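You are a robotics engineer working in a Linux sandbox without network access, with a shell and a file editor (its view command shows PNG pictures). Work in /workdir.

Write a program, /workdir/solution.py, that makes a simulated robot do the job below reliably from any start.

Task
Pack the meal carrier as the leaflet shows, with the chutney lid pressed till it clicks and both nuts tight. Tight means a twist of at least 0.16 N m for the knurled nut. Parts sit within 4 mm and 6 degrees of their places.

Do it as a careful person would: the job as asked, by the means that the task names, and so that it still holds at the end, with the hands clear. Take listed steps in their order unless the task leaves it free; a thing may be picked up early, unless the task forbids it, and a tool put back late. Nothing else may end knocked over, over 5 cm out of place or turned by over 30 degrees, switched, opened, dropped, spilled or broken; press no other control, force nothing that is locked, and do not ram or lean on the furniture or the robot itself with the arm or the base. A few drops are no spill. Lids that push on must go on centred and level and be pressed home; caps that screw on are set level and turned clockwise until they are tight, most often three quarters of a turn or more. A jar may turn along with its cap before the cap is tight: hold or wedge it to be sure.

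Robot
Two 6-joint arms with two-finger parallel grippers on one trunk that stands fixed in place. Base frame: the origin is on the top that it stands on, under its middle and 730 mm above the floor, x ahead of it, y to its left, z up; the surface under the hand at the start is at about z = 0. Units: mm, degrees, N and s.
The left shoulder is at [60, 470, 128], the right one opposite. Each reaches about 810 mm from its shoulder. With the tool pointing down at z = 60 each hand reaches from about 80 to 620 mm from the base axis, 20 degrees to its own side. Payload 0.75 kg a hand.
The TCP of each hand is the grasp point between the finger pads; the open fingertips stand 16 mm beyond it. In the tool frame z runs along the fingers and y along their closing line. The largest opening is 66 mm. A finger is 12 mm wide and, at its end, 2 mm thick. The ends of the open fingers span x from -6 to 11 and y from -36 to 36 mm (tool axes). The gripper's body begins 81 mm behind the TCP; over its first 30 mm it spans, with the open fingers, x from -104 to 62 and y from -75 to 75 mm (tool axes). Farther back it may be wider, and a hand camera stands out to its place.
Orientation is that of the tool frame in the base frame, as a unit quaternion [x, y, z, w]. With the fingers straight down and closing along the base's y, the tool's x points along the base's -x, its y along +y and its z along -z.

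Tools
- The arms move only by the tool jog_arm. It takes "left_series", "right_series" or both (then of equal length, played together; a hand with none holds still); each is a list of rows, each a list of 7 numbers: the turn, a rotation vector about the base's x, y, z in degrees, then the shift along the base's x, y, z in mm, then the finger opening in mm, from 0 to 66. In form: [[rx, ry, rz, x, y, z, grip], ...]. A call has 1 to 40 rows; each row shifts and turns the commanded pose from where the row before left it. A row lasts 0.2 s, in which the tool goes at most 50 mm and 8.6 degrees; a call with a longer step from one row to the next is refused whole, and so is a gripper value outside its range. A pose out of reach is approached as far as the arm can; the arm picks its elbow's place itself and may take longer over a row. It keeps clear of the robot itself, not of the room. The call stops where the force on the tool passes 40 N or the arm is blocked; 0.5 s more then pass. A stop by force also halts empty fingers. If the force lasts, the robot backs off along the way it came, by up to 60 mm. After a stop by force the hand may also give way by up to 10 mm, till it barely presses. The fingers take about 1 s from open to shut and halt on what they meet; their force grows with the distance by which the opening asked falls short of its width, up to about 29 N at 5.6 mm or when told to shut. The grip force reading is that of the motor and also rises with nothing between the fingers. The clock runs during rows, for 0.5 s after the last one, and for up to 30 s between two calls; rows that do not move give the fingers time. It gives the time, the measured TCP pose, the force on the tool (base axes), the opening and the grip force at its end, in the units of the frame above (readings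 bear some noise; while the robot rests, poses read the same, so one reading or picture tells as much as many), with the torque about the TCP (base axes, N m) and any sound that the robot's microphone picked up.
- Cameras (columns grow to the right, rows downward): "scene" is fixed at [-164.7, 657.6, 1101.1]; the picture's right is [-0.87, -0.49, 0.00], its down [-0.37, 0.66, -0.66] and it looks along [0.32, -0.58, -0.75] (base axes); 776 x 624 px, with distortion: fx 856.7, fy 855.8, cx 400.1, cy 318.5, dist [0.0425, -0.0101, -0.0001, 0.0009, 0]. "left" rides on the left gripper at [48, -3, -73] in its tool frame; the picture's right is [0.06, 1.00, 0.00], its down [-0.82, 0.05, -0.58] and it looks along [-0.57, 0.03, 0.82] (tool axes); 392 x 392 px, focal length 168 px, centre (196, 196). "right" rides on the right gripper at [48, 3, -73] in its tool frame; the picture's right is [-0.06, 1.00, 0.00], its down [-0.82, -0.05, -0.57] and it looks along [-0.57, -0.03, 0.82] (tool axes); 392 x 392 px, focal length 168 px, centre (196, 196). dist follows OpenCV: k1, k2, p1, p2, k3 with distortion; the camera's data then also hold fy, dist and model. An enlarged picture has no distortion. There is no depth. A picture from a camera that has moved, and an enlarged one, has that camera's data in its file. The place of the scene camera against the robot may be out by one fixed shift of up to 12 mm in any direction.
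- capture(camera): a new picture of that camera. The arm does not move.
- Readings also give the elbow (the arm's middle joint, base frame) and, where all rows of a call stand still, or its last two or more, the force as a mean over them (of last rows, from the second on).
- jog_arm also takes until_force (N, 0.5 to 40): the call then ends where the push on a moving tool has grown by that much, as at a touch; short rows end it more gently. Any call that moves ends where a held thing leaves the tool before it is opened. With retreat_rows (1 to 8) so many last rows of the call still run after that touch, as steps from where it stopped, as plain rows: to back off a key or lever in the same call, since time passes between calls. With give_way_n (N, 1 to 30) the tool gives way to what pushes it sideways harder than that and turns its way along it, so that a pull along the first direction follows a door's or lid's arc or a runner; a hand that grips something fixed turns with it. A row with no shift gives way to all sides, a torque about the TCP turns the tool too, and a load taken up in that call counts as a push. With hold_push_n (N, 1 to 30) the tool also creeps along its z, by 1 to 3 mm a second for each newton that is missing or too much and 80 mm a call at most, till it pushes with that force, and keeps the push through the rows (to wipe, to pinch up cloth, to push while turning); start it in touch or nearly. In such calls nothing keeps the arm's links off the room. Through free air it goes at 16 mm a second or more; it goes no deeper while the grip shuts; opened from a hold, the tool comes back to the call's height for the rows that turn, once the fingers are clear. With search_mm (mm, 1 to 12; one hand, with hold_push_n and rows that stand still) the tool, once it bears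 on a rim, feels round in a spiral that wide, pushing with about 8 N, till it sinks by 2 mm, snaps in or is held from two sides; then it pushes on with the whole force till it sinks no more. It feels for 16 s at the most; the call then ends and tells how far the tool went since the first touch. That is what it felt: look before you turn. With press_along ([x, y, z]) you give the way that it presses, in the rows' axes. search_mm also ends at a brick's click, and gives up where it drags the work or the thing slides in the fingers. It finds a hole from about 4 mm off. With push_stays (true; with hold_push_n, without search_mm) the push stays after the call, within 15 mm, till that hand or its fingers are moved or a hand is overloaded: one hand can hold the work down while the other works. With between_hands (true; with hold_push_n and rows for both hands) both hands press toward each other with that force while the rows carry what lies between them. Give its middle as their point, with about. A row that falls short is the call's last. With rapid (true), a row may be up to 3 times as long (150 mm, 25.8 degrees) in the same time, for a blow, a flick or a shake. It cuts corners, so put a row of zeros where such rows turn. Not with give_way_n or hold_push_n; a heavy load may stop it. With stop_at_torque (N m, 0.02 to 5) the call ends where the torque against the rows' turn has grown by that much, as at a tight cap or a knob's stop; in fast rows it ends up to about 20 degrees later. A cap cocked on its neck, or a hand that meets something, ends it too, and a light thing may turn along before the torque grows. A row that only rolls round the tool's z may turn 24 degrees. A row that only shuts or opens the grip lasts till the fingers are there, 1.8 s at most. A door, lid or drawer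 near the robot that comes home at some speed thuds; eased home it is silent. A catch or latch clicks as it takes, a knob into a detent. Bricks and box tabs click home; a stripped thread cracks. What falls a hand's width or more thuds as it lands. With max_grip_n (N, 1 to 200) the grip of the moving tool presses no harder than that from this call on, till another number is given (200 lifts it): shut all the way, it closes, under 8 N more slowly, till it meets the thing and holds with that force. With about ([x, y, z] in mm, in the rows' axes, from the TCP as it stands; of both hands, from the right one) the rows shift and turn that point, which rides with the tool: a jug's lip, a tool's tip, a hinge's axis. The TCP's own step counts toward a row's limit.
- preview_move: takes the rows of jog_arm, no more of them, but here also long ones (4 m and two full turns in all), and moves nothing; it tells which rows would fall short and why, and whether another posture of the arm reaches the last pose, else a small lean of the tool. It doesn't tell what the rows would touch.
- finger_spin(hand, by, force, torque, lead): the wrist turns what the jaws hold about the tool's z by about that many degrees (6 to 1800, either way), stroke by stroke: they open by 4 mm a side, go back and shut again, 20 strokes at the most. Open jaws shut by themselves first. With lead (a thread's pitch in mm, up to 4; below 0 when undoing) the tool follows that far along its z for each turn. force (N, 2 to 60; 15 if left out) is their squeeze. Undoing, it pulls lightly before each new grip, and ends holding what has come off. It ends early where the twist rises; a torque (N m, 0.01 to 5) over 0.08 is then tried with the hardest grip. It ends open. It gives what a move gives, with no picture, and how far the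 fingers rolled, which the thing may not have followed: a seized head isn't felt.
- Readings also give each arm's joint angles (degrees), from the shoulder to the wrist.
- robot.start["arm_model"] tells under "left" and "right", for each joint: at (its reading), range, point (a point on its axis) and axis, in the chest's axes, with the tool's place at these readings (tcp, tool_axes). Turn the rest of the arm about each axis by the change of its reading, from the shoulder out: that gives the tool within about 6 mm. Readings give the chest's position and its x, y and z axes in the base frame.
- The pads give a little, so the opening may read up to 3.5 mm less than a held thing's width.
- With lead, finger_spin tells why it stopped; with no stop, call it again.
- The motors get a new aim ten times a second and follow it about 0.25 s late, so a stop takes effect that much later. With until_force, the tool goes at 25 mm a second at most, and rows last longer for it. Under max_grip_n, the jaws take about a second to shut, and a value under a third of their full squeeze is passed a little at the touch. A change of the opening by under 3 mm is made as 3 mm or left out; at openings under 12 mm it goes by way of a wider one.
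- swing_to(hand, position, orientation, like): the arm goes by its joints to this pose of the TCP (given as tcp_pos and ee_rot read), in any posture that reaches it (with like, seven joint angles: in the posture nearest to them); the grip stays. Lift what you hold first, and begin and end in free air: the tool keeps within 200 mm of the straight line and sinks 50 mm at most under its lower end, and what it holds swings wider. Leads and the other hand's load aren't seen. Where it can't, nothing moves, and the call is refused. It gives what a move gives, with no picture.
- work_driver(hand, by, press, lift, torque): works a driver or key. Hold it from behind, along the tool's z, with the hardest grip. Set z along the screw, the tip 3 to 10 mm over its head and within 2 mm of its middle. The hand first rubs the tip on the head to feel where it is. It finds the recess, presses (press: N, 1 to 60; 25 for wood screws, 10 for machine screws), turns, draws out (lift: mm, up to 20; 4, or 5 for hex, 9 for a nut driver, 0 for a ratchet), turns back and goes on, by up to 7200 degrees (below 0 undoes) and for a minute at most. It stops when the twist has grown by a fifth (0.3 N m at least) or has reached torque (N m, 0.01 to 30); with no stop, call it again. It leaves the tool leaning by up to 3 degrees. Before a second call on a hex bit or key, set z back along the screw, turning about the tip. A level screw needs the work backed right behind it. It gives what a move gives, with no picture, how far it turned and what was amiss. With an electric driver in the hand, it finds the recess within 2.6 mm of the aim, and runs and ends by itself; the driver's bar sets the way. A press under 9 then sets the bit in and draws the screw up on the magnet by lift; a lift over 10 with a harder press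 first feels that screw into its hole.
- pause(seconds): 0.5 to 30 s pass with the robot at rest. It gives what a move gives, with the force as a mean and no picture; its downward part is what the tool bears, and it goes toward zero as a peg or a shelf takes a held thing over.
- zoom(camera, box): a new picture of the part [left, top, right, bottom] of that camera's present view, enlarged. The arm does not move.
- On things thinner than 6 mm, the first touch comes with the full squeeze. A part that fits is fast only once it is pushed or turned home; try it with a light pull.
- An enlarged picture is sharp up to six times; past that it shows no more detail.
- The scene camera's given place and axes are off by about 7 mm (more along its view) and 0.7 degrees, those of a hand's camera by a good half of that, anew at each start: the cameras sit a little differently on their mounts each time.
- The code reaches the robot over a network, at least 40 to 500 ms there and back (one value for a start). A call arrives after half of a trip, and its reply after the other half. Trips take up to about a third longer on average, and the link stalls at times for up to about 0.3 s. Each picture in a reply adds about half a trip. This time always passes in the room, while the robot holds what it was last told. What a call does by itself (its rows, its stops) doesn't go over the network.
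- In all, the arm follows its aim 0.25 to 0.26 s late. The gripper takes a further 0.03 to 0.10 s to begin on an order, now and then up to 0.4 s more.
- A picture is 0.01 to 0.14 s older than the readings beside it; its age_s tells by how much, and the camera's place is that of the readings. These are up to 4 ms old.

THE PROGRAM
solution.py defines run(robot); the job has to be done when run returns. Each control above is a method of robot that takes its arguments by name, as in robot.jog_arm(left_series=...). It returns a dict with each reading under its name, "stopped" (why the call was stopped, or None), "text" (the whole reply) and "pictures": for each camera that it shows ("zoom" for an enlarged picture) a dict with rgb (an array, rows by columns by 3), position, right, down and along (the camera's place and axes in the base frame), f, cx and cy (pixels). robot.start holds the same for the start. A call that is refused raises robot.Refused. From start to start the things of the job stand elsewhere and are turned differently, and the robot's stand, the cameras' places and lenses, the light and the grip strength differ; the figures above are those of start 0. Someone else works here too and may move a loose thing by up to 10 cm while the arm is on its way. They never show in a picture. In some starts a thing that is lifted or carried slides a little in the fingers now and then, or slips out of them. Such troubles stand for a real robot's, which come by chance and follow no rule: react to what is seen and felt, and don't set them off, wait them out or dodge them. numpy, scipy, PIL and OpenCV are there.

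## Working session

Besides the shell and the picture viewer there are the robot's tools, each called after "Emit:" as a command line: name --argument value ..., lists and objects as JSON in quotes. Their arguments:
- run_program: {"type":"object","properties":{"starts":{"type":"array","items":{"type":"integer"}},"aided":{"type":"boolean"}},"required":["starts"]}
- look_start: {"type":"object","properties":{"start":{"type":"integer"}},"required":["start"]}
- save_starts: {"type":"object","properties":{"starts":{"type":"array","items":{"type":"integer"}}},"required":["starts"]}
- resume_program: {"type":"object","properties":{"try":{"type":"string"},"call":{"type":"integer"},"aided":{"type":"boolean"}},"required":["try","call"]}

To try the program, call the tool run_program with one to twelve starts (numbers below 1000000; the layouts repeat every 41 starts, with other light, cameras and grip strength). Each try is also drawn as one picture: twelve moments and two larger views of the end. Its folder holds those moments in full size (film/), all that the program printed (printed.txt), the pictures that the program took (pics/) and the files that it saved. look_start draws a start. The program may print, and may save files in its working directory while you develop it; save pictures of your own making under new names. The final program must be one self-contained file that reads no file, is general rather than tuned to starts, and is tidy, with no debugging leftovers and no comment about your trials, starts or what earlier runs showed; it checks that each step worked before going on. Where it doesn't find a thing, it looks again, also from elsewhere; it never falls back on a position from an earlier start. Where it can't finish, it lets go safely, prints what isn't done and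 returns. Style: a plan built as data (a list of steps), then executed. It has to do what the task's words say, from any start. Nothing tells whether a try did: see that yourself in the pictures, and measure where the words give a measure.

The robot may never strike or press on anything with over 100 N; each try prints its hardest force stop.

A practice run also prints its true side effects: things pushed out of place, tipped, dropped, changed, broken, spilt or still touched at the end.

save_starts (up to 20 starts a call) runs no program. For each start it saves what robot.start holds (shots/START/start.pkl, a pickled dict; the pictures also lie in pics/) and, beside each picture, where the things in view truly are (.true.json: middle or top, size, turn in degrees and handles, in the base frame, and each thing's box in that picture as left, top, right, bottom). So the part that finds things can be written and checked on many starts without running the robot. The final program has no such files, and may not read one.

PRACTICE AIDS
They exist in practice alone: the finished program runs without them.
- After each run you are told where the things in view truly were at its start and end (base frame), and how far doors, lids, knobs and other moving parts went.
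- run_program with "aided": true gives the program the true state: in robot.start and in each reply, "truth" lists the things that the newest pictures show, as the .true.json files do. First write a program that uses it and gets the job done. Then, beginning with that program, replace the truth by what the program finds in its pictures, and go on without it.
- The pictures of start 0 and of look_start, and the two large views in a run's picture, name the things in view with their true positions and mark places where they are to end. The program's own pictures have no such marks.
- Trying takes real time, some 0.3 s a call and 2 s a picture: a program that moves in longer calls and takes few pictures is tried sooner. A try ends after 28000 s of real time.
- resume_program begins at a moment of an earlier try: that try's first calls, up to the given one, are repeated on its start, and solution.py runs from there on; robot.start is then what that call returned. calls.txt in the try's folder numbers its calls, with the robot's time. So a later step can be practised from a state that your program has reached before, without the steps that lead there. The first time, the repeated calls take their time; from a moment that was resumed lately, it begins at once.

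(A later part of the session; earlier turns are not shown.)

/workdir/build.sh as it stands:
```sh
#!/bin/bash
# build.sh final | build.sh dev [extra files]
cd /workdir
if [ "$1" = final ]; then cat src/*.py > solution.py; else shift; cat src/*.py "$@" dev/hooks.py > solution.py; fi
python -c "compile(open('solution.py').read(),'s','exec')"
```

View /tmp/m2.png

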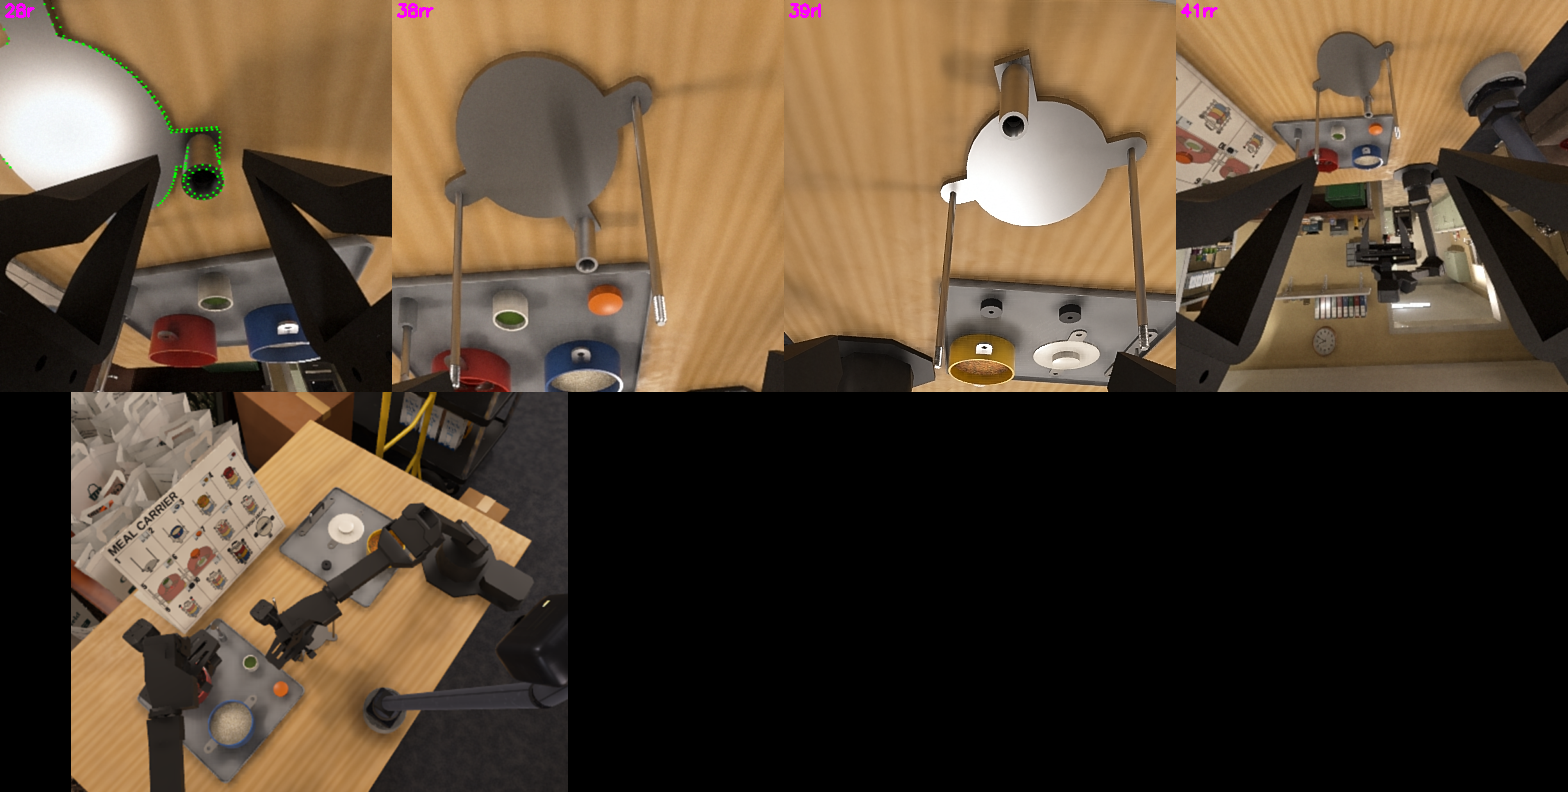

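```bash
cd /workdir && cat src/10_geometry.py src/40_arm.py
```

```text
# ---------------------------------------------------------------- geometry

X, Y, Z = np.eye(3)
inv = np.linalg.inv
norm = np.linalg.norm


def pose(rotation=np.eye(3), place=(0, 0, 0)):
    T = np.eye(4)
    T[:3, :3], T[:3, 3] = rotation, place
    return T


def shift(x=0.0, y=0.0, z=0.0):
    return pose(place=(x, y, z))


def turn(axis, degrees):
    axis = np.asarray(axis, float)
    return pose(Rotation.from_rotvec(axis / norm(axis) * np.radians(degrees)).as_matrix())


def upright(place, yaw):
    return shift(*place) @ turn(Z, yaw)


def apply(T, points):
    return np.asarray(points, float) @ T[:3, :3].T + T[:3, 3]


def twist(vector, origin):
    """The motion that turns by vector[:3] (radians) about origin and shifts by vector[3:]."""
    R = Rotation.from_rotvec(vector[:3]).as_matrix()
    return pose(R, origin - R @ origin + vector[3:])


def difference(goal, now):
    """The turn (radians) and the shift of the origin that lead from one pose to another."""
    return np.r_[Rotation.from_matrix(goal[:3, :3] @ now[:3, :3].T).as_rotvec(), goal[:3, 3] - now[:3, 3]]


def blend(a, b, share):
    return twist(share * difference(b, a), a[:3, 3]) @ a


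def yaw_of(T):
    return np.degrees(np.arctan2(T[1, 0], T[0, 0]))


def tilt_of(T):
    return np.degrees(np.arccos(np.clip(T[2, 2], -1, 1)))


def wrap(degrees, period=360):
    return (degrees + period / 2) % period - period / 2


class Prism:
    """An upright solid: a disc or ring at a, or a bar from a to b, between two heights."""

    def __init__(self, a, radius, low, high, b=None, bore=0, holes=(), square=False, rims=(1, 1), drawn=True,
                 place=np.eye(4)):
        self.a = np.array(a, float)
        span = np.zeros(2) if b is None else np.array(b, float) - self.a
        self.length = norm(span)
        self.along = span / self.length if self.length else np.array([1.0, 0.0])
        self.across = np.array([-self.along[1], self.along[0]])
        self.radius, self.low, self.high, self.bore = radius, low, high, bore
        self.holes, self.square, self.rims, self.drawn = holes, square, rims, drawn
        self.place, self.unplace = place, inv(place)

    def edges(self, eye, step):
        """Points on the edges and outlines seen from eye, each with its tangent and outward normal."""
        eye, found = apply(self.unplace, eye), [np.zeros((0, 9))]

        def arc(centre, radius, z, start, sweep, outward=1):
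            n = int(max(5 * sweep / np.pi, sweep * radius / step))
            t = start + (np.arange(n) + 0.5) / n * sweep
            out = np.c_[np.cos(t), np.sin(t), 0 * t]
            found.append(np.c_[np.r_[centre, z] + radius * out, np.cross(Z, out), outward * out])

        def line(p, q, out):
            n = max(2, int(norm(q - p) / step))
            t = (np.arange(n)[:, None] + 0.5) / n
            found.append(np.c_[p + t * (q - p), np.tile(np.r_[(q - p) / norm(q - p), out, 0], (n, 1))])

        b, side = self.a + self.length * self.along, self.radius * self.across
        heading = np.arctan2(self.along[1], self.along[0])
        for z in [z for z, rim in zip((self.low, self.high), self.rims) if rim and self.drawn]:
            for sign, end in ((1, b), (-1, self.a)):
                if self.length:
                    line(np.r_[self.a + sign * side, z], np.r_[b + sign * side, z], sign * self.across)
                if self.square:
                    line(np.r_[end + side, z], np.r_[end - side, z], sign * self.along)
                else:
                    arc(end, self.radius, z, heading - sign * np.pi / 2, np.pi)
            for centre, radius in [*self.holes, *([(self.a, self.bore)] if self.bore else [])]:
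                arc(centre, radius, z, 0, 2 * np.pi, -1)
        sight = eye[:2] - self.a
        if self.drawn and not self.length and norm(sight) > self.radius:
            for sign in (1, -1):
                t = np.arctan2(sight[1], sight[0]) + sign * np.arccos(self.radius / norm(sight))
                out = np.array([np.cos(t), np.sin(t)])
                foot = self.a + self.radius * out
                line(np.r_[foot, self.low], np.r_[foot, self.high], out)
        found, R = np.vstack(found), self.place[:3, :3]
        return np.c_[apply(self.place, found[:, :3]), found[:, 3:6] @ R.T, found[:, 6:] @ R.T]

    def covers(self, xy, margin=0.0):
        u, w = (xy - self.a) @ self.along, (xy - self.a) @ self.across
        if self.square:
            return (abs(w) < self.radius - margin) & (u > margin) & (u < self.length - margin)
        r = np.hypot(w, u - np.clip(u, 0, self.length))
        inside = (r < self.radius - margin) & ((r > self.bore + margin) | (self.bore == 0))
        for centre, radius in self.holes:
            inside &= norm(xy - centre, axis=-1) > radius + margin
        return inside

    def contains(self, points):
        p = apply(self.unplace, points)
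        return self.covers(p[:, :2]) & (p[:, 2] > self.low - 0.01) & (p[:, 2] < self.high + 0.01)

    def hides(self, points, eye, margin=0.15):
        p = apply(self.unplace, points)
        ray = apply(self.unplace, eye) - p
        rise = np.where(abs(ray[:, 2]) < 1e-9, 1e-9, ray[:, 2])
        cuts = np.clip([(self.low + margin - p[:, 2]) / rise, (self.high - margin - p[:, 2]) / rise], 0, 1)
        enter, leave = cuts.min(0), cuts.max(0)
        start, way = p[:, :2] + enter[:, None] * ray[:, :2], (leave - enter)[:, None] * ray[:, :2]
        if self.length:
            hit = self.covers(start + np.linspace(0, 1, 7)[:, None, None] * way, margin).any(0)
        else:
            k = np.clip(((self.a - start) * way).sum(1) / np.maximum((way * way).sum(1), 1e-9), 0, 1)
            nearest = norm(start + k[:, None] * way - self.a, axis=1)
            farthest = np.maximum(norm(start - self.a, axis=1), norm(start + way - self.a, axis=1))
            hit = (nearest < self.radius - margin) & ((farthest > self.bore + margin) | (self.bore == 0))
        return hit & (leave > enter)


# ---------------------------------------------------------------- the arms

DOWN = pose(np.diag([-1.0, 1.0, -1.0]))
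OPEN = 66.0
WRIST = [3, 4, 5]


def hand(place, yaw=0.0, lean=0.0):
    """A tool pose: the camera looks toward yaw, and the fingers point that way by lean from straight down."""
    return upright(place, yaw) @ turn(Y, -lean) @ DOWN


def backed(tool, mm):
    """The tool pose moved straight up or, where it leans far over, back along its fingers."""
    return tool @ shift(z=-mm) if tilt_of(tool) < 153 else shift(z=mm) @ tool


class Trouble(Exception):
    """A step did not work out."""


class Lost(Trouble):
    """A part is not where it was expected."""


class Cramped(Trouble):
    """The gripper has no room to take a part."""


class Arm:
    """One arm, moved in true poses: its joints' reading errors are calibrated and their friction is made up for."""

    JOINTS = [0, 1, 3, 4, 5, 6]
    FRICTION = np.radians([0.2, 0.95, 0.45, 0.13, 0.2, 0.2])

    def __init__(self, robot, side):
        self.robot, self.side, self.sign = robot, side, 1 if side == "left" else -1
        model, chest = robot.start["arm_model"][side], np.array(robot.start["chest position"])
        self.zero = np.radians(model["at"])[self.JOINTS]
        self.pivots, self.axes = np.array(model["point"])[self.JOINTS] + chest, np.array(model["axis"])[self.JOINTS]
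        self.axes /= norm(self.axes, axis=1)[:, None]
        self.tool = pose(Rotation.from_matrix(np.transpose(model["tool_axes"])).as_matrix(), model["tcp"] + chest)
        self.offsets, self.slack = np.zeros(6), np.zeros(6)
        self.opening, self.command = OPEN, Rotation.from_matrix(DOWN[:3, :3])
        self.heard, self.knocks = "", 0
        self.carrier = None  # where the carrier stands, as this arm last saw it
        self.held = self.hold = self.source = None  # the held part, its pose in the tool's frame, where it was taken
        self.take(robot.start)
        picture = robot.start["pictures"][side]
        self.focal, self.pixels = picture["f"], len(picture["rgb"])
        self.mount = self.seen_mount = inv(self.pose) @ camera_pose(picture)

    def forward(self, angles):
        """The tool's pose at these joint angles, and how each joint turns and shifts it."""
        T, axes, pivots = np.eye(4), [], []
        for axis, pivot, angle in zip(self.axes, self.pivots, angles - self.zero):
            axes.append(T[:3, :3] @ axis)
            pivots.append(apply(T, pivot))
            T = T @ twist(np.r_[axis * angle, 0, 0, 0], pivot)
        T = T @ self.tool
        return T, np.r_[np.transpose(axes), np.cross(axes, T[:3, 3] - pivots).T]

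    def solve(self, goal, angles):
        """The joint angles near the given ones that bring the tool to goal, or as near as they can."""
        scale = np.r_[300, 300, 300, 1, 1, 1]
        for _ in range(60):
            now, rates = self.forward(angles)
            rates = rates * scale[:, None]
            step = np.linalg.solve(rates.T @ rates + 25 * np.eye(6), rates.T @ (scale * difference(goal, now)))
            angles = angles + step * min(1, 0.3 / max(abs(step).max(), 1e-9))
            if abs(step).max() < 1e-5:
                break
        return angles

    def bearings(self, goal):
        """The direction from the shoulder to goal, and how far the hand is turned from it (degrees)."""
        arm = goal[:2, 3] - self.pivots[0, :2]
        heading = np.degrees(np.arctan2(arm[1], arm[0]))
        return heading, wrap(yaw_of(goal) + 180 - heading)

    def strain(self, goal):
        """Below 1 where the arm reaches goal, elbow up, with room to spare in every joint."""
        heading, roll = self.bearings(goal)
        angles = self.solve(goal, np.radians([-self.sign * heading, 10, 70, 0, 90, self.sign * roll]))
        miss = norm(difference(goal, self.forward(angles)[0])[3:])
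        shoulder, elbow, _, pitch, roll = np.degrees(angles[1:])
        return max(miss, 28 / max(elbow, 1), elbow / 168, shoulder / 64, -shoulder / 95, pitch / 118, abs(roll) / 160)

    def effort(self, goal):
        """A cost by which to choose among goals."""
        strain = self.strain(goal)
        return strain + 10 * max(0, strain - 1) + abs(self.bearings(goal)[1]) / 1000

    def eased(self, goal):
        """The goal, with the tool leaning away from the shoulder as far as it takes to reach it."""
        axis = turn(Z, self.bearings(goal)[0])[:3, 1]
        options = [twist(np.r_[-np.radians(lean) * axis, 0, 0, 0], goal[:3, 3]) @ goal for lean in range(0, 61, 10)]
        return min(options, key=lambda option: max(self.strain(option), 0.95))

    def take(self, reply):
        self.reply, self.width = reply, reply[self.side + "_gripper_width"]
        self.heard += "".join(line for line in reply["text"].splitlines() if line.startswith("heard"))
        read = pose(Rotation.from_quat(reply[self.side + "_ee_rot"]).as_matrix(), reply[self.side + "_tcp_pos"])
        self.angles = self.solve(read, np.radians(reply[self.side + "_joint angles"])[self.JOINTS])
        return reply

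    @property
    def pose(self):
        return self.forward(self.angles + self.offsets)[0]

    def jog(self, rows, **options):
        """Plays the rows and keeps track of the commanded orientation; tells why it stopped early, if it did."""
        series = [[*map(float, row), float(self.opening)] for row in rows]
        self.take(self.robot.jog_arm(**{self.side + "_series": series}, **options))
        for row in series:
            self.command = Rotation.from_rotvec(row[:3], degrees=True) * self.command
        if self.reply["stopped"]:
            self.command = Rotation.from_quat(self.reply[self.side + "_ee_rot"])
        if self.reply["stopped"] or "hold_push_n" in options:
            self.slack = np.zeros(6)
        return self.reply["stopped"]

    def renew_command(self):
        """Commands the present pose afresh, so that the commanded orientation is known exactly."""
        place, facing, angles = (self.reply[f"{self.side}_{key}"] for key in ("tcp_pos", "ee_rot", "joint angles"))
        with suppress(self.robot.Refused):
            self.take(self.robot.swing_to(hand=self.side, position=place, orientation=facing, like=angles))
            self.command, self.slack = Rotation.from_quat(facing), np.zeros(6)

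    def roll(self, degrees, pace=23.0, **options):
        """Lets the fingers reach their opening, then turns the wrist alone, clockwise as seen from behind."""
        count = int(abs(degrees) / pace) + 1
        row = np.r_[self.command.apply(Z) * degrees / count, 0, 0, 0]
        return self.jog([np.zeros(6)] + [row] * count, **options)

    def roll_to(self, yaw, pace=23.0, **options):
        return self.roll(wrap(yaw_of(self.pose) + 180 - yaw), pace, **options)

    def path(self, goals, pace):
        """Poses along straight lines through the goals, gently started and stopped, the wrist within its range."""
        now = self.pose
        for goal in goals:
            swing = sum(self.bearings(goal)) - sum(self.bearings(now))
            unswung = goal @ turn(goal[2, :3], -swing)
            step = difference(unswung, now)
            degrees = np.degrees(norm(step[:3])) + abs(swing)
            count = int(1.5 * max(norm(step[3:]) / pace, degrees / min(7.0, pace / 3))) + 1
            for time in np.arange(1, count + 1) / count:
                share = time * time * (3 - 2 * time)
                point = blend(now, unswung, share)
                yield point @ turn(point[2, :3], share * swing)
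            now = goal

    def follow(self, waypoints, friction=FRICTION):
        """Plays a path of joint angles. Each joint's command leads by its friction while it moves, then lets up."""
        start, angles, lead, commands = self.angles, self.angles, self.slack, [self.angles + self.slack]
        for ahead in waypoints:
            angles, lead = ahead, np.clip(lead + 3.5 * (ahead - angles), -friction, friction)
            commands.append(angles + lead)
        rows, poses = [], [self.forward(command)[0] for command in [*commands, commands[-1], angles]]
        for before, after in zip(poses, poses[1:]):
            step = difference(after, before) * np.r_[[180 / np.pi] * 3, 1, 1, 1]
            pieces = int(max(norm(step[:3]) / 8.5, norm(step[3:]) / 49)) + 1
            rows += [step / pieces] * pieces
        for first in range(0, len(rows), 40):
            if self.jog(rows[first:first + 40]):
                self.knocks += "force" in self.reply["stopped"]
                raise Trouble(f"the {self.side} arm was stopped ({self.reply['stopped']})")
        slid = abs(self.angles - start) > 0.3 * self.FRICTION
        self.slack = np.clip(np.where(slid, 0.5, 1) * (angles - self.angles), -self.FRICTION, self.FRICTION)

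    def go(self, *goals, pace=35.0):
        """Takes the tool through the goals, at this many mm a row at the most."""
        waypoints = [self.angles]
        for point in self.path(goals, pace):
            waypoints.append(self.solve(point, waypoints[-1] + self.offsets) - self.offsets)
        self.follow(waypoints[1:])

    def miss(self, goal, spot):
        """How far the tool is turned from goal about the vertical (as mm at the rods), and a spot of it shifted."""
        return np.r_[SPAN * difference(goal, self.pose)[2], apply(goal, spot) - apply(self.pose, spot)]

    def trim(self, goal, spot, joints, friction):
        """A fine move of a few joints alone, which takes away as many terms of the miss; the tool may lean for it."""
        now, rates = self.forward(self.angles + self.offsets)
        rates = np.r_[SPAN * rates[2:3], rates[3:] + np.cross(rates[:3].T, now[:3, :3] @ spot).T][:len(joints), joints]
        miss, step = self.miss(goal, spot)[:len(joints)], np.zeros(6)
        step[joints] = np.linalg.solve(rates.T @ rates + 50 * np.eye(len(joints)), rates.T @ miss)
        self.follow(np.linspace(self.angles, self.angles + step, int(norm(miss) / 2) + 2)[1:], friction)
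        return step

    def reach(self, goal, pace, within, spot=(0, 0, 0)):
        """Goes to goal, then trims till a spot of the tool rests that near (mm) to its place."""
        for _ in range(3):
            miss = difference(goal, self.pose)
            if norm(miss[3:]) > 5 or norm(miss[:2]) > np.radians(1.5) or abs(miss[2]) > np.radians(8):
                self.go(goal, pace=pace)
        friction = 0.8 * self.FRICTION
        for attempt in range(7):
            miss = self.miss(goal, spot)
            level = abs(miss[3]) < 2 or attempt > 2
            if level and norm(miss[:3]) < within:
                break
            step = self.trim(goal, spot, WRIST if level else [1, *WRIST], friction)
            if norm(self.miss(goal, spot) - miss) < 0.3 * norm(miss[:3] if level else miss):
                if level and norm(miss[:3]) > 4:  # too much for friction: something is in the way
                    return self.follow([self.angles - step])
                friction = np.minimum(1.4 * friction, 2.5 * self.FRICTION)

    def sink(self, goal, pace):
        """Goes straight down to the height of goal, keeping what was trimmed."""
        self.go(shift(z=goal[2, 3] - self.pose[2, 3]) @ self.pose, pace=pace)

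    def touch_down(self, height):
        """Sets what the hand holds on the table, which is expected when the tool is at this height."""
        for _ in range(2):
            gap = self.pose[2, 3] - height
            if gap > 3:
                self.jog([np.r_[0, 0, 0, -2.5 * Z]] * min(int(gap / 2.5) + 5, 40), until_force=12)

    def back_off(self, mm):
        self.go(backed(self.pose, mm), pace=10)

    def placing(self, seat, height):
        """The tool pose that has the held part at this height over a seat of the carrier."""
        return self.carrier @ shift(z=height - seat[2, 3]) @ seat @ inv(self.hold)

    def torque(self):
        """The torque on the resting tool about the vertical, as a mean of several readings."""
        readings = [self.reply[self.side + "_ft_torque"][2]]
        for _ in range(2):
            self.jog([np.zeros(6)] * 2)
            readings.append(self.reply[self.side + "_ft_torque"][2])
        return np.mean(readings)

    def grip(self, opening, force=200):
        self.opening = opening
        self.jog([np.zeros(6)] * 2, max_grip_n=force)

    def picture(self, box=None):
        reply = self.robot.zoom(camera=self.side, box=box) if box else self.robot.capture(camera=self.side)
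        return reply["pictures"]["zoom" if box else self.side]

    def view(self, picture, angles):
        """The view in a picture that the hand's camera took at these joint angles."""
        tool = self.forward(angles + self.offsets)[0]
        view = View(picture, tool @ self.mount, angles)
        Fingers(self.width, tool).mask(view)
        return view

    def look(self, points=None, margin=20):
        """A view from the hand's camera; with points, enlarged to the part of the picture that holds them."""
        box = None
        if points is not None:
            local, size = apply(inv(self.pose @ self.mount), points), self.pixels
            pixels = np.clip(local[:, :2] / np.maximum(local[:, 2:], 1) * self.focal + size / 2, 0, size)
            margins = 2 * margin * self.focal / np.median(norm(local, axis=1))
            side = int(np.clip(np.ptp(pixels, axis=0).max() + margins, size / 4, size))
            corner = np.clip((pixels.min(0) + pixels.max(0) - side) / 2, 0, size - side).astype(int).tolist()
            box = [*corner, corner[0] + side, corner[1] + side] if side < 0.85 * size else None
        return self.view(self.picture(box), self.angles)

    def calibrate(self, views, parts):
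        """Finds the joints' offsets and the camera's mount from views that were fitted to the parts."""
        spread = np.r_[np.radians([0.5, 0.6, 0.6, 1.5, 1.5, 4, 0.2, 0.2, 0.2]), 0.7, 0.5, 0.7, np.radians(10), 40, 40]
        noise = np.r_[np.radians([0.2] * 3), 1, 1, 1]
        middle = np.mean([part.pose[:3, 3] for part in parts], axis=0)

        def unpack(state):
            x = state * spread
            mount = twist(x[6:12], self.seen_mount[:3, 3]) @ self.seen_mount
            return x[:6], mount, twist(np.r_[0, 0, x[12:], 0], middle)

        def misses(state):
            offsets, mount, motion = unpack(state)
            each = np.ravel([difference(motion @ view.pose, self.forward(view.angles + offsets)[0] @ mount) / noise
                             for view in views])
            return np.r_[2 * np.arcsinh(each / 2), state]

        self.offsets, self.mount, motion = unpack(least_squares(misses, np.zeros(len(spread)), x_scale=1.0).x)
        for body in [*views, *parts]:
            body.pose = motion @ body.pose
```

```bash
cd /workdir && cat src/30_vision.py
```

```text
# ---------------------------------------------------------------- fitting the parts' edges to pictures

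SHADE = 0.227  # the power of the light in which edges in the shade count about as much as bright ones


class View:
    """A picture and the place of its camera (x right, y down, z along its view)."""

    def __init__(self, picture, place, angles=None):
        self.rgb, self.pose, self.angles = picture["rgb"], place, angles
        self.focal, self.centre = picture["f"], np.array([picture["cx"], picture["cy"]])
        self.size = np.array(self.rgb.shape[1::-1])
        self.light = (self.rgb.astype(np.float32) + 4) ** 2.2  # in this scale, blur leaves an edge in its place
        self.image = 16 * self.light ** SHADE
        self.clear = np.ones(self.rgb.shape[:2], np.uint8)
        self.maps = {}
        self.gx, self.gy = self.slopes(0.8)
        self.grain = max(1.0, float(np.percentile(np.sqrt((self.gx ** 2 + self.gy ** 2).sum(2)), 30)))

    def slopes(self, blur):
        smooth = cv2.GaussianBlur(self.image, (0, 0), blur)
        return [cv2.Sobel(smooth, -1, *order, ksize=1) / 2 for order in ((1, 0), (0, 1))]

    @property
    def eye(self):
        return self.pose[:3, 3]

    def project(self, points):
        local = apply(inv(self.pose), points)
        return local[..., :2] / np.maximum(local[..., 2:], 1.0) * self.focal + self.centre, local[..., 2]

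    def shows(self, pixels, border=3):
        inside = ((pixels > border) & (pixels < self.size - border)).all(-1)
        at = np.clip(pixels, 0, self.size - 1).astype(int)
        return inside & (self.clear[at[..., 1], at[..., 0]] > 0)

    def edge_map(self, blur):
        """Sharp edges (not soft shadows), thinned, as (cos, sin) of twice their direction, spread by blur pixels."""
        if 0 not in self.maps:
            xx, yy, xy = (self.gx ** 2).sum(2), (self.gy ** 2).sum(2), (self.gx * self.gy).sum(2)
            slope, double = np.hypot(xx - yy, 2 * xy) ** 0.5, np.arctan2(2 * xy, xx - yy)
            v, u = np.indices(slope.shape, np.float32)
            du, dv = np.cos(double / 2), np.sin(double / 2)
            crest = np.all([slope >= cv2.remap(slope, u + s * du, v + s * dv, cv2.INTER_LINEAR) for s in (1, -1)], 0)
            power = np.maximum(slope - norm(np.dstack(self.slopes(3.5)), axis=2), 0) ** 2
            weight = crest * self.clear * power / (power + (2.5 * self.grain) ** 2)
            self.maps[0] = np.dstack([weight * np.cos(double), weight * np.sin(double)]).astype(np.float32)
        if blur not in self.maps:
            spread = cv2.GaussianBlur(self.maps[0], (0, 0), blur) * np.float32(2.5 * blur)
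            self.maps[blur] = spread / np.maximum(1, norm(spread, axis=2, keepdims=True))
        return self.maps[blur]

    def edge_score(self, pixels, normals, blur):
        """How well each row of pixels lies on edges that have these normals, summed over the row."""
        double = np.c_[normals[:, 0] ** 2 - normals[:, 1] ** 2, 2 * normals[:, 0] * normals[:, 1]]
        found = cv2.remap(self.edge_map(blur), np.float32(pixels - 0.5), None, cv2.INTER_LINEAR)
        return found.reshape(len(pixels), -1) @ double.astype(np.float32).ravel()

    def nearest_edges(self, pixels, normals, reach):
        """For each pixel, the offset along its normal to the likeliest edge, and that edge's weight."""
        steps = np.arange(-2 * reach - 2.5, 2 * reach + 2.6, 0.5)
        line = pixels[:, None] + steps[None, :, None] * normals[:, None] - 0.5
        tangents = normals[:, None, ::-1] * [-1, 1]
        profile = np.mean([cv2.remap(self.light, (line + k * tangents).astype(np.float32), None, cv2.INTER_LINEAR,
                                     borderMode=cv2.BORDER_REPLICATE) for k in (-1.2, 0, 1.2)], axis=0)
        scale = 32 * SHADE * profile.mean(1, keepdims=True) ** (SHADE - 1)
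        slope = norm(scale * gaussian_filter1d(profile, 1.1, axis=1, order=1), axis=2)
        before, here, after = slope[:, 2:-4], slope[:, 3:-3], slope[:, 4:-2]
        strength = here ** 2 / (here ** 2 + (3 * self.grain) ** 2) * ((here >= before) & (here > after))
        best = (strength * np.sqrt(here) * np.exp(-0.5 * (steps[3:-3] / reach) ** 2)).argmax(1)
        pick = np.arange(len(best)), best
        bend = np.minimum(before[pick] - 2 * here[pick] + after[pick], -1e-6)
        return steps[3:-3][best] + np.clip(0.25 * (before[pick] - after[pick]) / bend, -0.3, 0.3), strength[pick]


class Freedom:
    """A way in which some parts or views may be off together: turns about origin and shifts, with their spread."""

    def __init__(self, bodies, origin, degrees=0.0, mm=0.0):
        spread = np.r_[np.radians(np.broadcast_to(degrees, 3)), np.broadcast_to(mm, 3)]
        self.bodies, self.origin = list(bodies), np.array(origin, float)
        self.basis = np.diag(spread)[:, spread > 0]

    def times(self, factor):
        wider = copy.copy(self)
        wider.basis = factor * self.basis
        return wider


def sliding(bodies, degrees, mm):
    """The freedom of things that stand on the table."""
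    return Freedom(bodies, bodies[0].pose[:3, 3], (0, 0, degrees), (mm, mm, 0))


class Fit:
    """Moves parts and views within their freedoms until the parts' edges lie on those in the pictures."""

    def __init__(self, views, parts, freedoms, screens=()):
        self.views, self.parts, self.freedoms, self.screens = views, parts, freedoms, [*parts, *screens]
        ends = np.cumsum([f.basis.shape[1] for f in freedoms])
        self.slices = [slice(end - f.basis.shape[1], end) for f, end in zip(freedoms, ends)]
        self.first = {body: body.pose for f in freedoms for body in f.bodies}
        self.sighted, self.sights = dict(self.first), {}
        self.state = np.zeros(ends[-1])
        self.information = np.eye(ends[-1])
        self.support, self.count = {}, {}

    def place(self, state):
        self.state = state
        for body, first in self.first.items():
            body.pose = first
        for freedom, part in zip(self.freedoms, self.slices):
            motion = twist(freedom.basis @ state[part], freedom.origin)
            for body in freedom.bodies:
                body.pose = motion @ body.pose

    def visible(self, spacing):
        """Per view and part: the edge points and tangents that it shows, in the part's frame."""
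        if any(norm(difference(body.pose, old) * [100, 100, 100, 1, 1, 1]) > 3 for body, old in self.sighted.items()):
            self.sighted, self.sights = {body: body.pose for body in self.first}, {}
        if spacing not in self.sights:
            self.sights[spacing] = []
            for view in self.views:
                found = [part.edges(view.eye, spacing * norm(part.pose[:3, 3] + 15 * Z - view.eye) / view.focal)
                         for part in self.parts]
                points, tangents = (np.vstack(each) for each in zip(*found))
                owner = np.repeat(np.arange(len(found)), [len(each[0]) for each in found])
                pixels, depth = view.project(points)
                length = norm(view.project(points + 0.01 * tangents)[0] - pixels, axis=1) * depth / (0.01 * view.focal)
                thinned = np.diff(np.cumsum(np.clip(1.6 * length, 0, 1)) // 1, prepend=0) > 0
                keep = view.shows(pixels) & (depth > 15) & (length > 0.2) & thinned
                for screen in self.screens:
                    keep[keep] = ~screen.hides(points[keep], view.eye)
                for index, part in enumerate(self.parts):
                    own = keep & (owner == index)
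                    if own.sum() >= 4:
                        local = apply(inv(part.pose), points[own]), tangents[own] @ part.pose[:3, :3]
                        self.sights[spacing].append((view, part, *local))
        return self.sights[spacing]

    def samples(self, spacing=3.0):
        """Per view and part: its visible edge pixels, their normals, and how the state moves them."""
        for view, part, points, tangents in self.visible(spacing):
            points = apply(part.pose, points)
            pixels, depth = view.project(points)
            rays = (pixels - view.centre) / view.focal
            by_point = (view.pose[:3, :2].T - rays[:, :, None] * view.pose[:3, 2]) * (view.focal / depth)[:, None, None]
            ahead = np.einsum("nij,nj->ni", by_point, tangents @ part.pose[:3, :3].T)
            by_state = np.zeros((len(points), 2, len(self.state)))
            for freedom, columns in zip(self.freedoms, self.slices):
                sign = (part in freedom.bodies) - (view in freedom.bodies)
                if sign:
                    by_twist = np.concatenate([np.cross((points - freedom.origin)[:, None], by_point), by_point], 2)
                    by_state[:, :, columns] = sign * by_twist @ freedom.basis
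            yield view, part, pixels, ahead[:, ::-1] * [-1, 1] / norm(ahead, axis=1)[:, None], by_state

    def solve(self, rounds=3):
        """The best of several searches, and of the first guess, each one refined."""
        def merit():
            return self.quality() - 0.003 * self.state @ self.state, self.state

        found = [self.refine() and merit()]
        for seed in range(rounds):
            self.place(max(found, key=lambda entry: entry[0])[1] if seed % 2 else 0 * self.state)
            found.append(self.search(seed).refine() and merit())
        self.place(max(found, key=lambda entry: entry[0])[1])
        return self.refine((1.0, 0.8))

    def search(self, seed=0, tries=2500):
        """Tries many states, narrowing in on the best; for errors beyond the reach of refine."""
        rng = np.random.default_rng(seed)
        samples = [sample for sample in self.samples(5.0) if sample[4].any()]
        if not samples:
            return self
        moves = np.vstack([s[4].reshape(-1, len(self.state)) for s in samples])
        gains, axes = np.linalg.eigh(moves.T @ moves / len(moves) * 2)
        gains = np.sqrt(np.maximum(gains, 1e-9))
        blurs = [b for b in (12, 8, 5, 3, 2, 1.3, 1) if b < max(gains.max() / 3, 2.1)]
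        states = rng.normal(size=(tries, len(gains))) * 1.2 * np.minimum(1, gains / blurs[0]) @ axes.T
        states[0] = 0
        for blur in blurs:
            score = -1.0 * ((states + self.state) ** 2).sum(1)
            for view, _, pixels, normals, by_state in samples:
                shifts = np.float32(states) @ np.float32(by_state).reshape(-1, len(gains)).T
                score += view.edge_score(np.float32(pixels) + shifts.reshape(tries, -1, 2), normals, blur)
            ranked = states[np.argsort(-score)[:tries // 3]]
            spots, free, best = ranked @ axes * gains, np.ones(len(ranked), bool), []
            while len(best) < 40 and free.any():
                best.append(ranked[free.argmax()])
                free &= norm(spots - spots[free.argmax()], axis=1) > 1.2 * blur
            parents = np.r_[np.arange(len(best)), (len(best) * rng.random(tries - len(best)) ** 2).astype(int)]
            jitter = rng.normal(size=states.shape) * np.minimum(0.5, 0.7 * blur / gains) @ axes.T
            jitter[:len(best)] = 0
            states = np.array(best)[parents] + jitter
        self.place(self.state + best[0])
        return self

    def refine(self, reaches=(2.0, 1.5, 1.0, 1.0, 0.8)):
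        for reach in reaches:
            self.information, pull = np.eye(len(self.state)), -self.state
            self.support, self.count = {}, {}
            for view, part, pixels, normals, by_state in self.samples():
                miss, weight = view.nearest_edges(pixels, normals, reach)
                self.support[view, part] = float(np.mean((abs(miss) < 1) * weight))
                self.count[view, part] = len(miss)
                weight = weight / (1 + (miss / (0.7 * reach)) ** 2) ** 2 / reach ** 2
                slope = np.einsum("ni,nik->nk", normals, by_state)
                self.information = self.information + slope.T @ (weight[:, None] * slope)
                pull = pull + slope.T @ (weight * miss)
            self.place(self.state + np.linalg.solve(self.information, pull))
        return self

    def quality(self, part=None, view=None):
        """The share of the visible edges that were found in the pictures."""
        keys = [key for key in self.count if view in (None, key[0]) and part in (None, key[1])]
        return sum(self.support[key] * self.count[key] for key in keys) / (sum(self.count[key] for key in keys) + 3)


def fitted(views, parts, freedoms, screens=()):
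    """A solved fit; where it is poor, one with three times the freedom if that is clearly better."""
    fit = Fit(views, parts, freedoms, screens).solve()
    if fit.quality() < 0.65:
        wide = Fit(views, parts, [freedom.times(3) for freedom in freedoms], screens).solve()
        if wide.quality() > fit.quality() + 0.08:
            return wide
        fit.place(fit.state)
    return fit


def measure(across, own, stack, part, pads, leeway):
    """Fits two hands' views to the carrier's stack, and the part to both; pads is its spot in the own hand."""
    held, before, rods = pads is not None, across.pose, np.c_[RODS, [ROD_TOP] * 2]
    watcher = Freedom([across], 100 * Z, (0.3, 0.3, 1), (3, 3, 2))
    worker = Freedom([own, part] if held else [own], 100 * Z, (0.3, 0.3, 1), (3, 3, 2))
    views, parts = [across, own], [*stack, part]
    fitted([across], stack, [watcher], [part])
    moved = across.pose @ inv(before)
    if norm(apply(moved, rods) - rods, axis=1).max() > 4:  # the carrier has been pushed, for both hands alike
        for body in worker.bodies:
            body.pose = moved @ body.pose
    loose = Freedom([part], apply(part.pose, pads if held else 0 * Z), leeway, leeway)
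    if held:
        Fit([own], [part], [loose.times(0.6)], stack).solve()
    for _ in range(2):
        fitted(views if held else [own], parts if held else stack, [worker], [] if held else [part])
        fitted(views, [part], [loose], stack)
        find_ears(views, part, stack)
        play = [sliding([each], 0.3, 0.4) for each in stack[1:]]
        fit = Fit(views, parts, [watcher, worker, loose, *play]).refine()
        if fit.quality(part, across) > 0.6:
            break
    for each in stack[1:]:
        if 0.15 < fit.quality(each) < 0.5:
            Fit(views, [each], [sliding([each], 0.7, 1.2)], [other for other in parts if other is not each]).solve(1)
    return fit


def camera_pose(picture):
    axes = np.c_[picture["right"], picture["down"], picture["along"]]
    return pose(Rotation.from_matrix(axes).as_matrix(), picture["position"])


class Fingers:
    """The straight outlines of a hand's two fingers, as its own camera sees them (tool frame)."""

    TIP = ((8.4, -0.35, 16), (-1.2, -0.35, 16))
    INNER = ((-1.2, -0.35, 16), (-17.8, 4.2, -30))
    OUTER = ((8.4, 1.2, 16), (18.1, 20.0, -30))

    def __init__(self, opening, place=np.eye(4)):
        self.opening, self.pose = opening, place

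    def spread(self, points, side):
        return (np.array(points, float) + [0, self.opening / 2, 0]) * [1, side, 1]

    def edges(self, eye=None, step=None):
        lines = [(self.spread(line, side), count) for side in (1, -1)
                 for line, count in ((self.TIP, 8), (self.INNER, 25), (self.OUTER, 25))]
        points = np.vstack([a + np.linspace(0.1, 0.9, n)[:, None] * (b - a) for (a, b), n in lines])
        tangents = np.vstack([np.tile((b - a) / norm(b - a), (n, 1)) for (a, b), n in lines])
        return apply(self.pose, points), tangents @ self.pose[:3, :3].T

    def hides(self, points, eye):
        return np.zeros(len(points), bool)

    def mask(self, view):
        """Marks the pixels that the fingers cover in the hand's own picture."""
        blade = [*self.TIP, (8.4, 1.2, 16), (-27, 6, -75), (-27, 28, -75), (18.1, 20, -30), (22, 28, -48)]
        knuckle = [(15, 2, -25), (18, 20, -30), (29, 3, -44), (29, 27, -44), (25, 3, -60), (25, 27, -60), (-25, 6, -75)]
        for side in (1, -1):
            for corners in (blade, knuckle):
                pixels = view.project(apply(self.pose, self.spread(corners, side)))[0]
                hull = cv2.convexHull(np.clip(pixels, -20000, 20000).astype(np.int32))
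                cv2.fillConvexPoly(view.clear, hull, 0)
        view.clear = cv2.erode(view.clear, np.ones((7, 7), np.uint8))


def find_mount(pictures, nominal, opening):
    """Where a hand's camera truly sits on the tool, from its dark fingers against the mean of several backgrounds."""
    mean = np.mean([np.float32(picture["rgb"]) ** 2.2 for picture in pictures], axis=0) ** (1 / 2.2)
    view, fingers = View({**pictures[0], "rgb": mean}, nominal), Fingers(opening)
    points, tangents = fingers.edges()
    pixels = view.project(points)[0]
    normals = (view.project(points + 0.01 * tangents)[0] - pixels)[:, ::-1] * [-1, 1]
    normals /= norm(normals, axis=1)[:, None]
    for side, rows in zip((1, -1), np.split(np.arange(len(points)), 2)):
        inside = view.project(fingers.spread([(2, 6, -5)], side))[0]
        normals[rows] *= np.sign(((pixels[rows] - inside) * normals[rows]).sum(1))[:, None]
    light = np.log(cv2.GaussianBlur(mean.max(2), (0, 0), 1) + 8)
    best = np.zeros(3)
    for step, reach in ((1.5, 12), (0.4, 5)):
        offsets = best + step * (np.indices([2 * reach + 1] * 3).reshape(3, -1).T - reach)
        tried = view.project(points - offsets[:, None])[0]
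        outer, inner = (cv2.remap(light, (tried + k * normals).astype(np.float32), None, cv2.INTER_LINEAR,
                                  borderMode=cv2.BORDER_REPLICATE) for k in (2 + step, -2 - step))
        best = offsets[np.clip(outer - inner, -1, 1).sum(1).argmax()]
    view.pose = shift(*best) @ nominal
    Fit([view], [fingers], [Freedom([view], view.eye, 0.25, 5)]).refine()
    return view.pose
```

```bash
cd /workdir && ./build.sh final && cmp solution.py /tmp/solution_036.py && echo same && wc -l solution.py && awk 'length>120' solution.py | wc -l && grep -n -i "truth\|open(\|pickle\|RESUME\|print(\|debug\|start [0-9]\|trial" solution.py; python -m pyflakes solution.py 2>&1 | head
```

```text
same
1698 solution.py
0
1676:                print(f"{step.action} {step.part}: {error}")
1696:            print("Not done:", "; ".join(f"{each.action} {each.part}" for each in PLAN[index:]))
1698:    print("The meal carrier is packed.")
python3.13: No module named pyflakes
```

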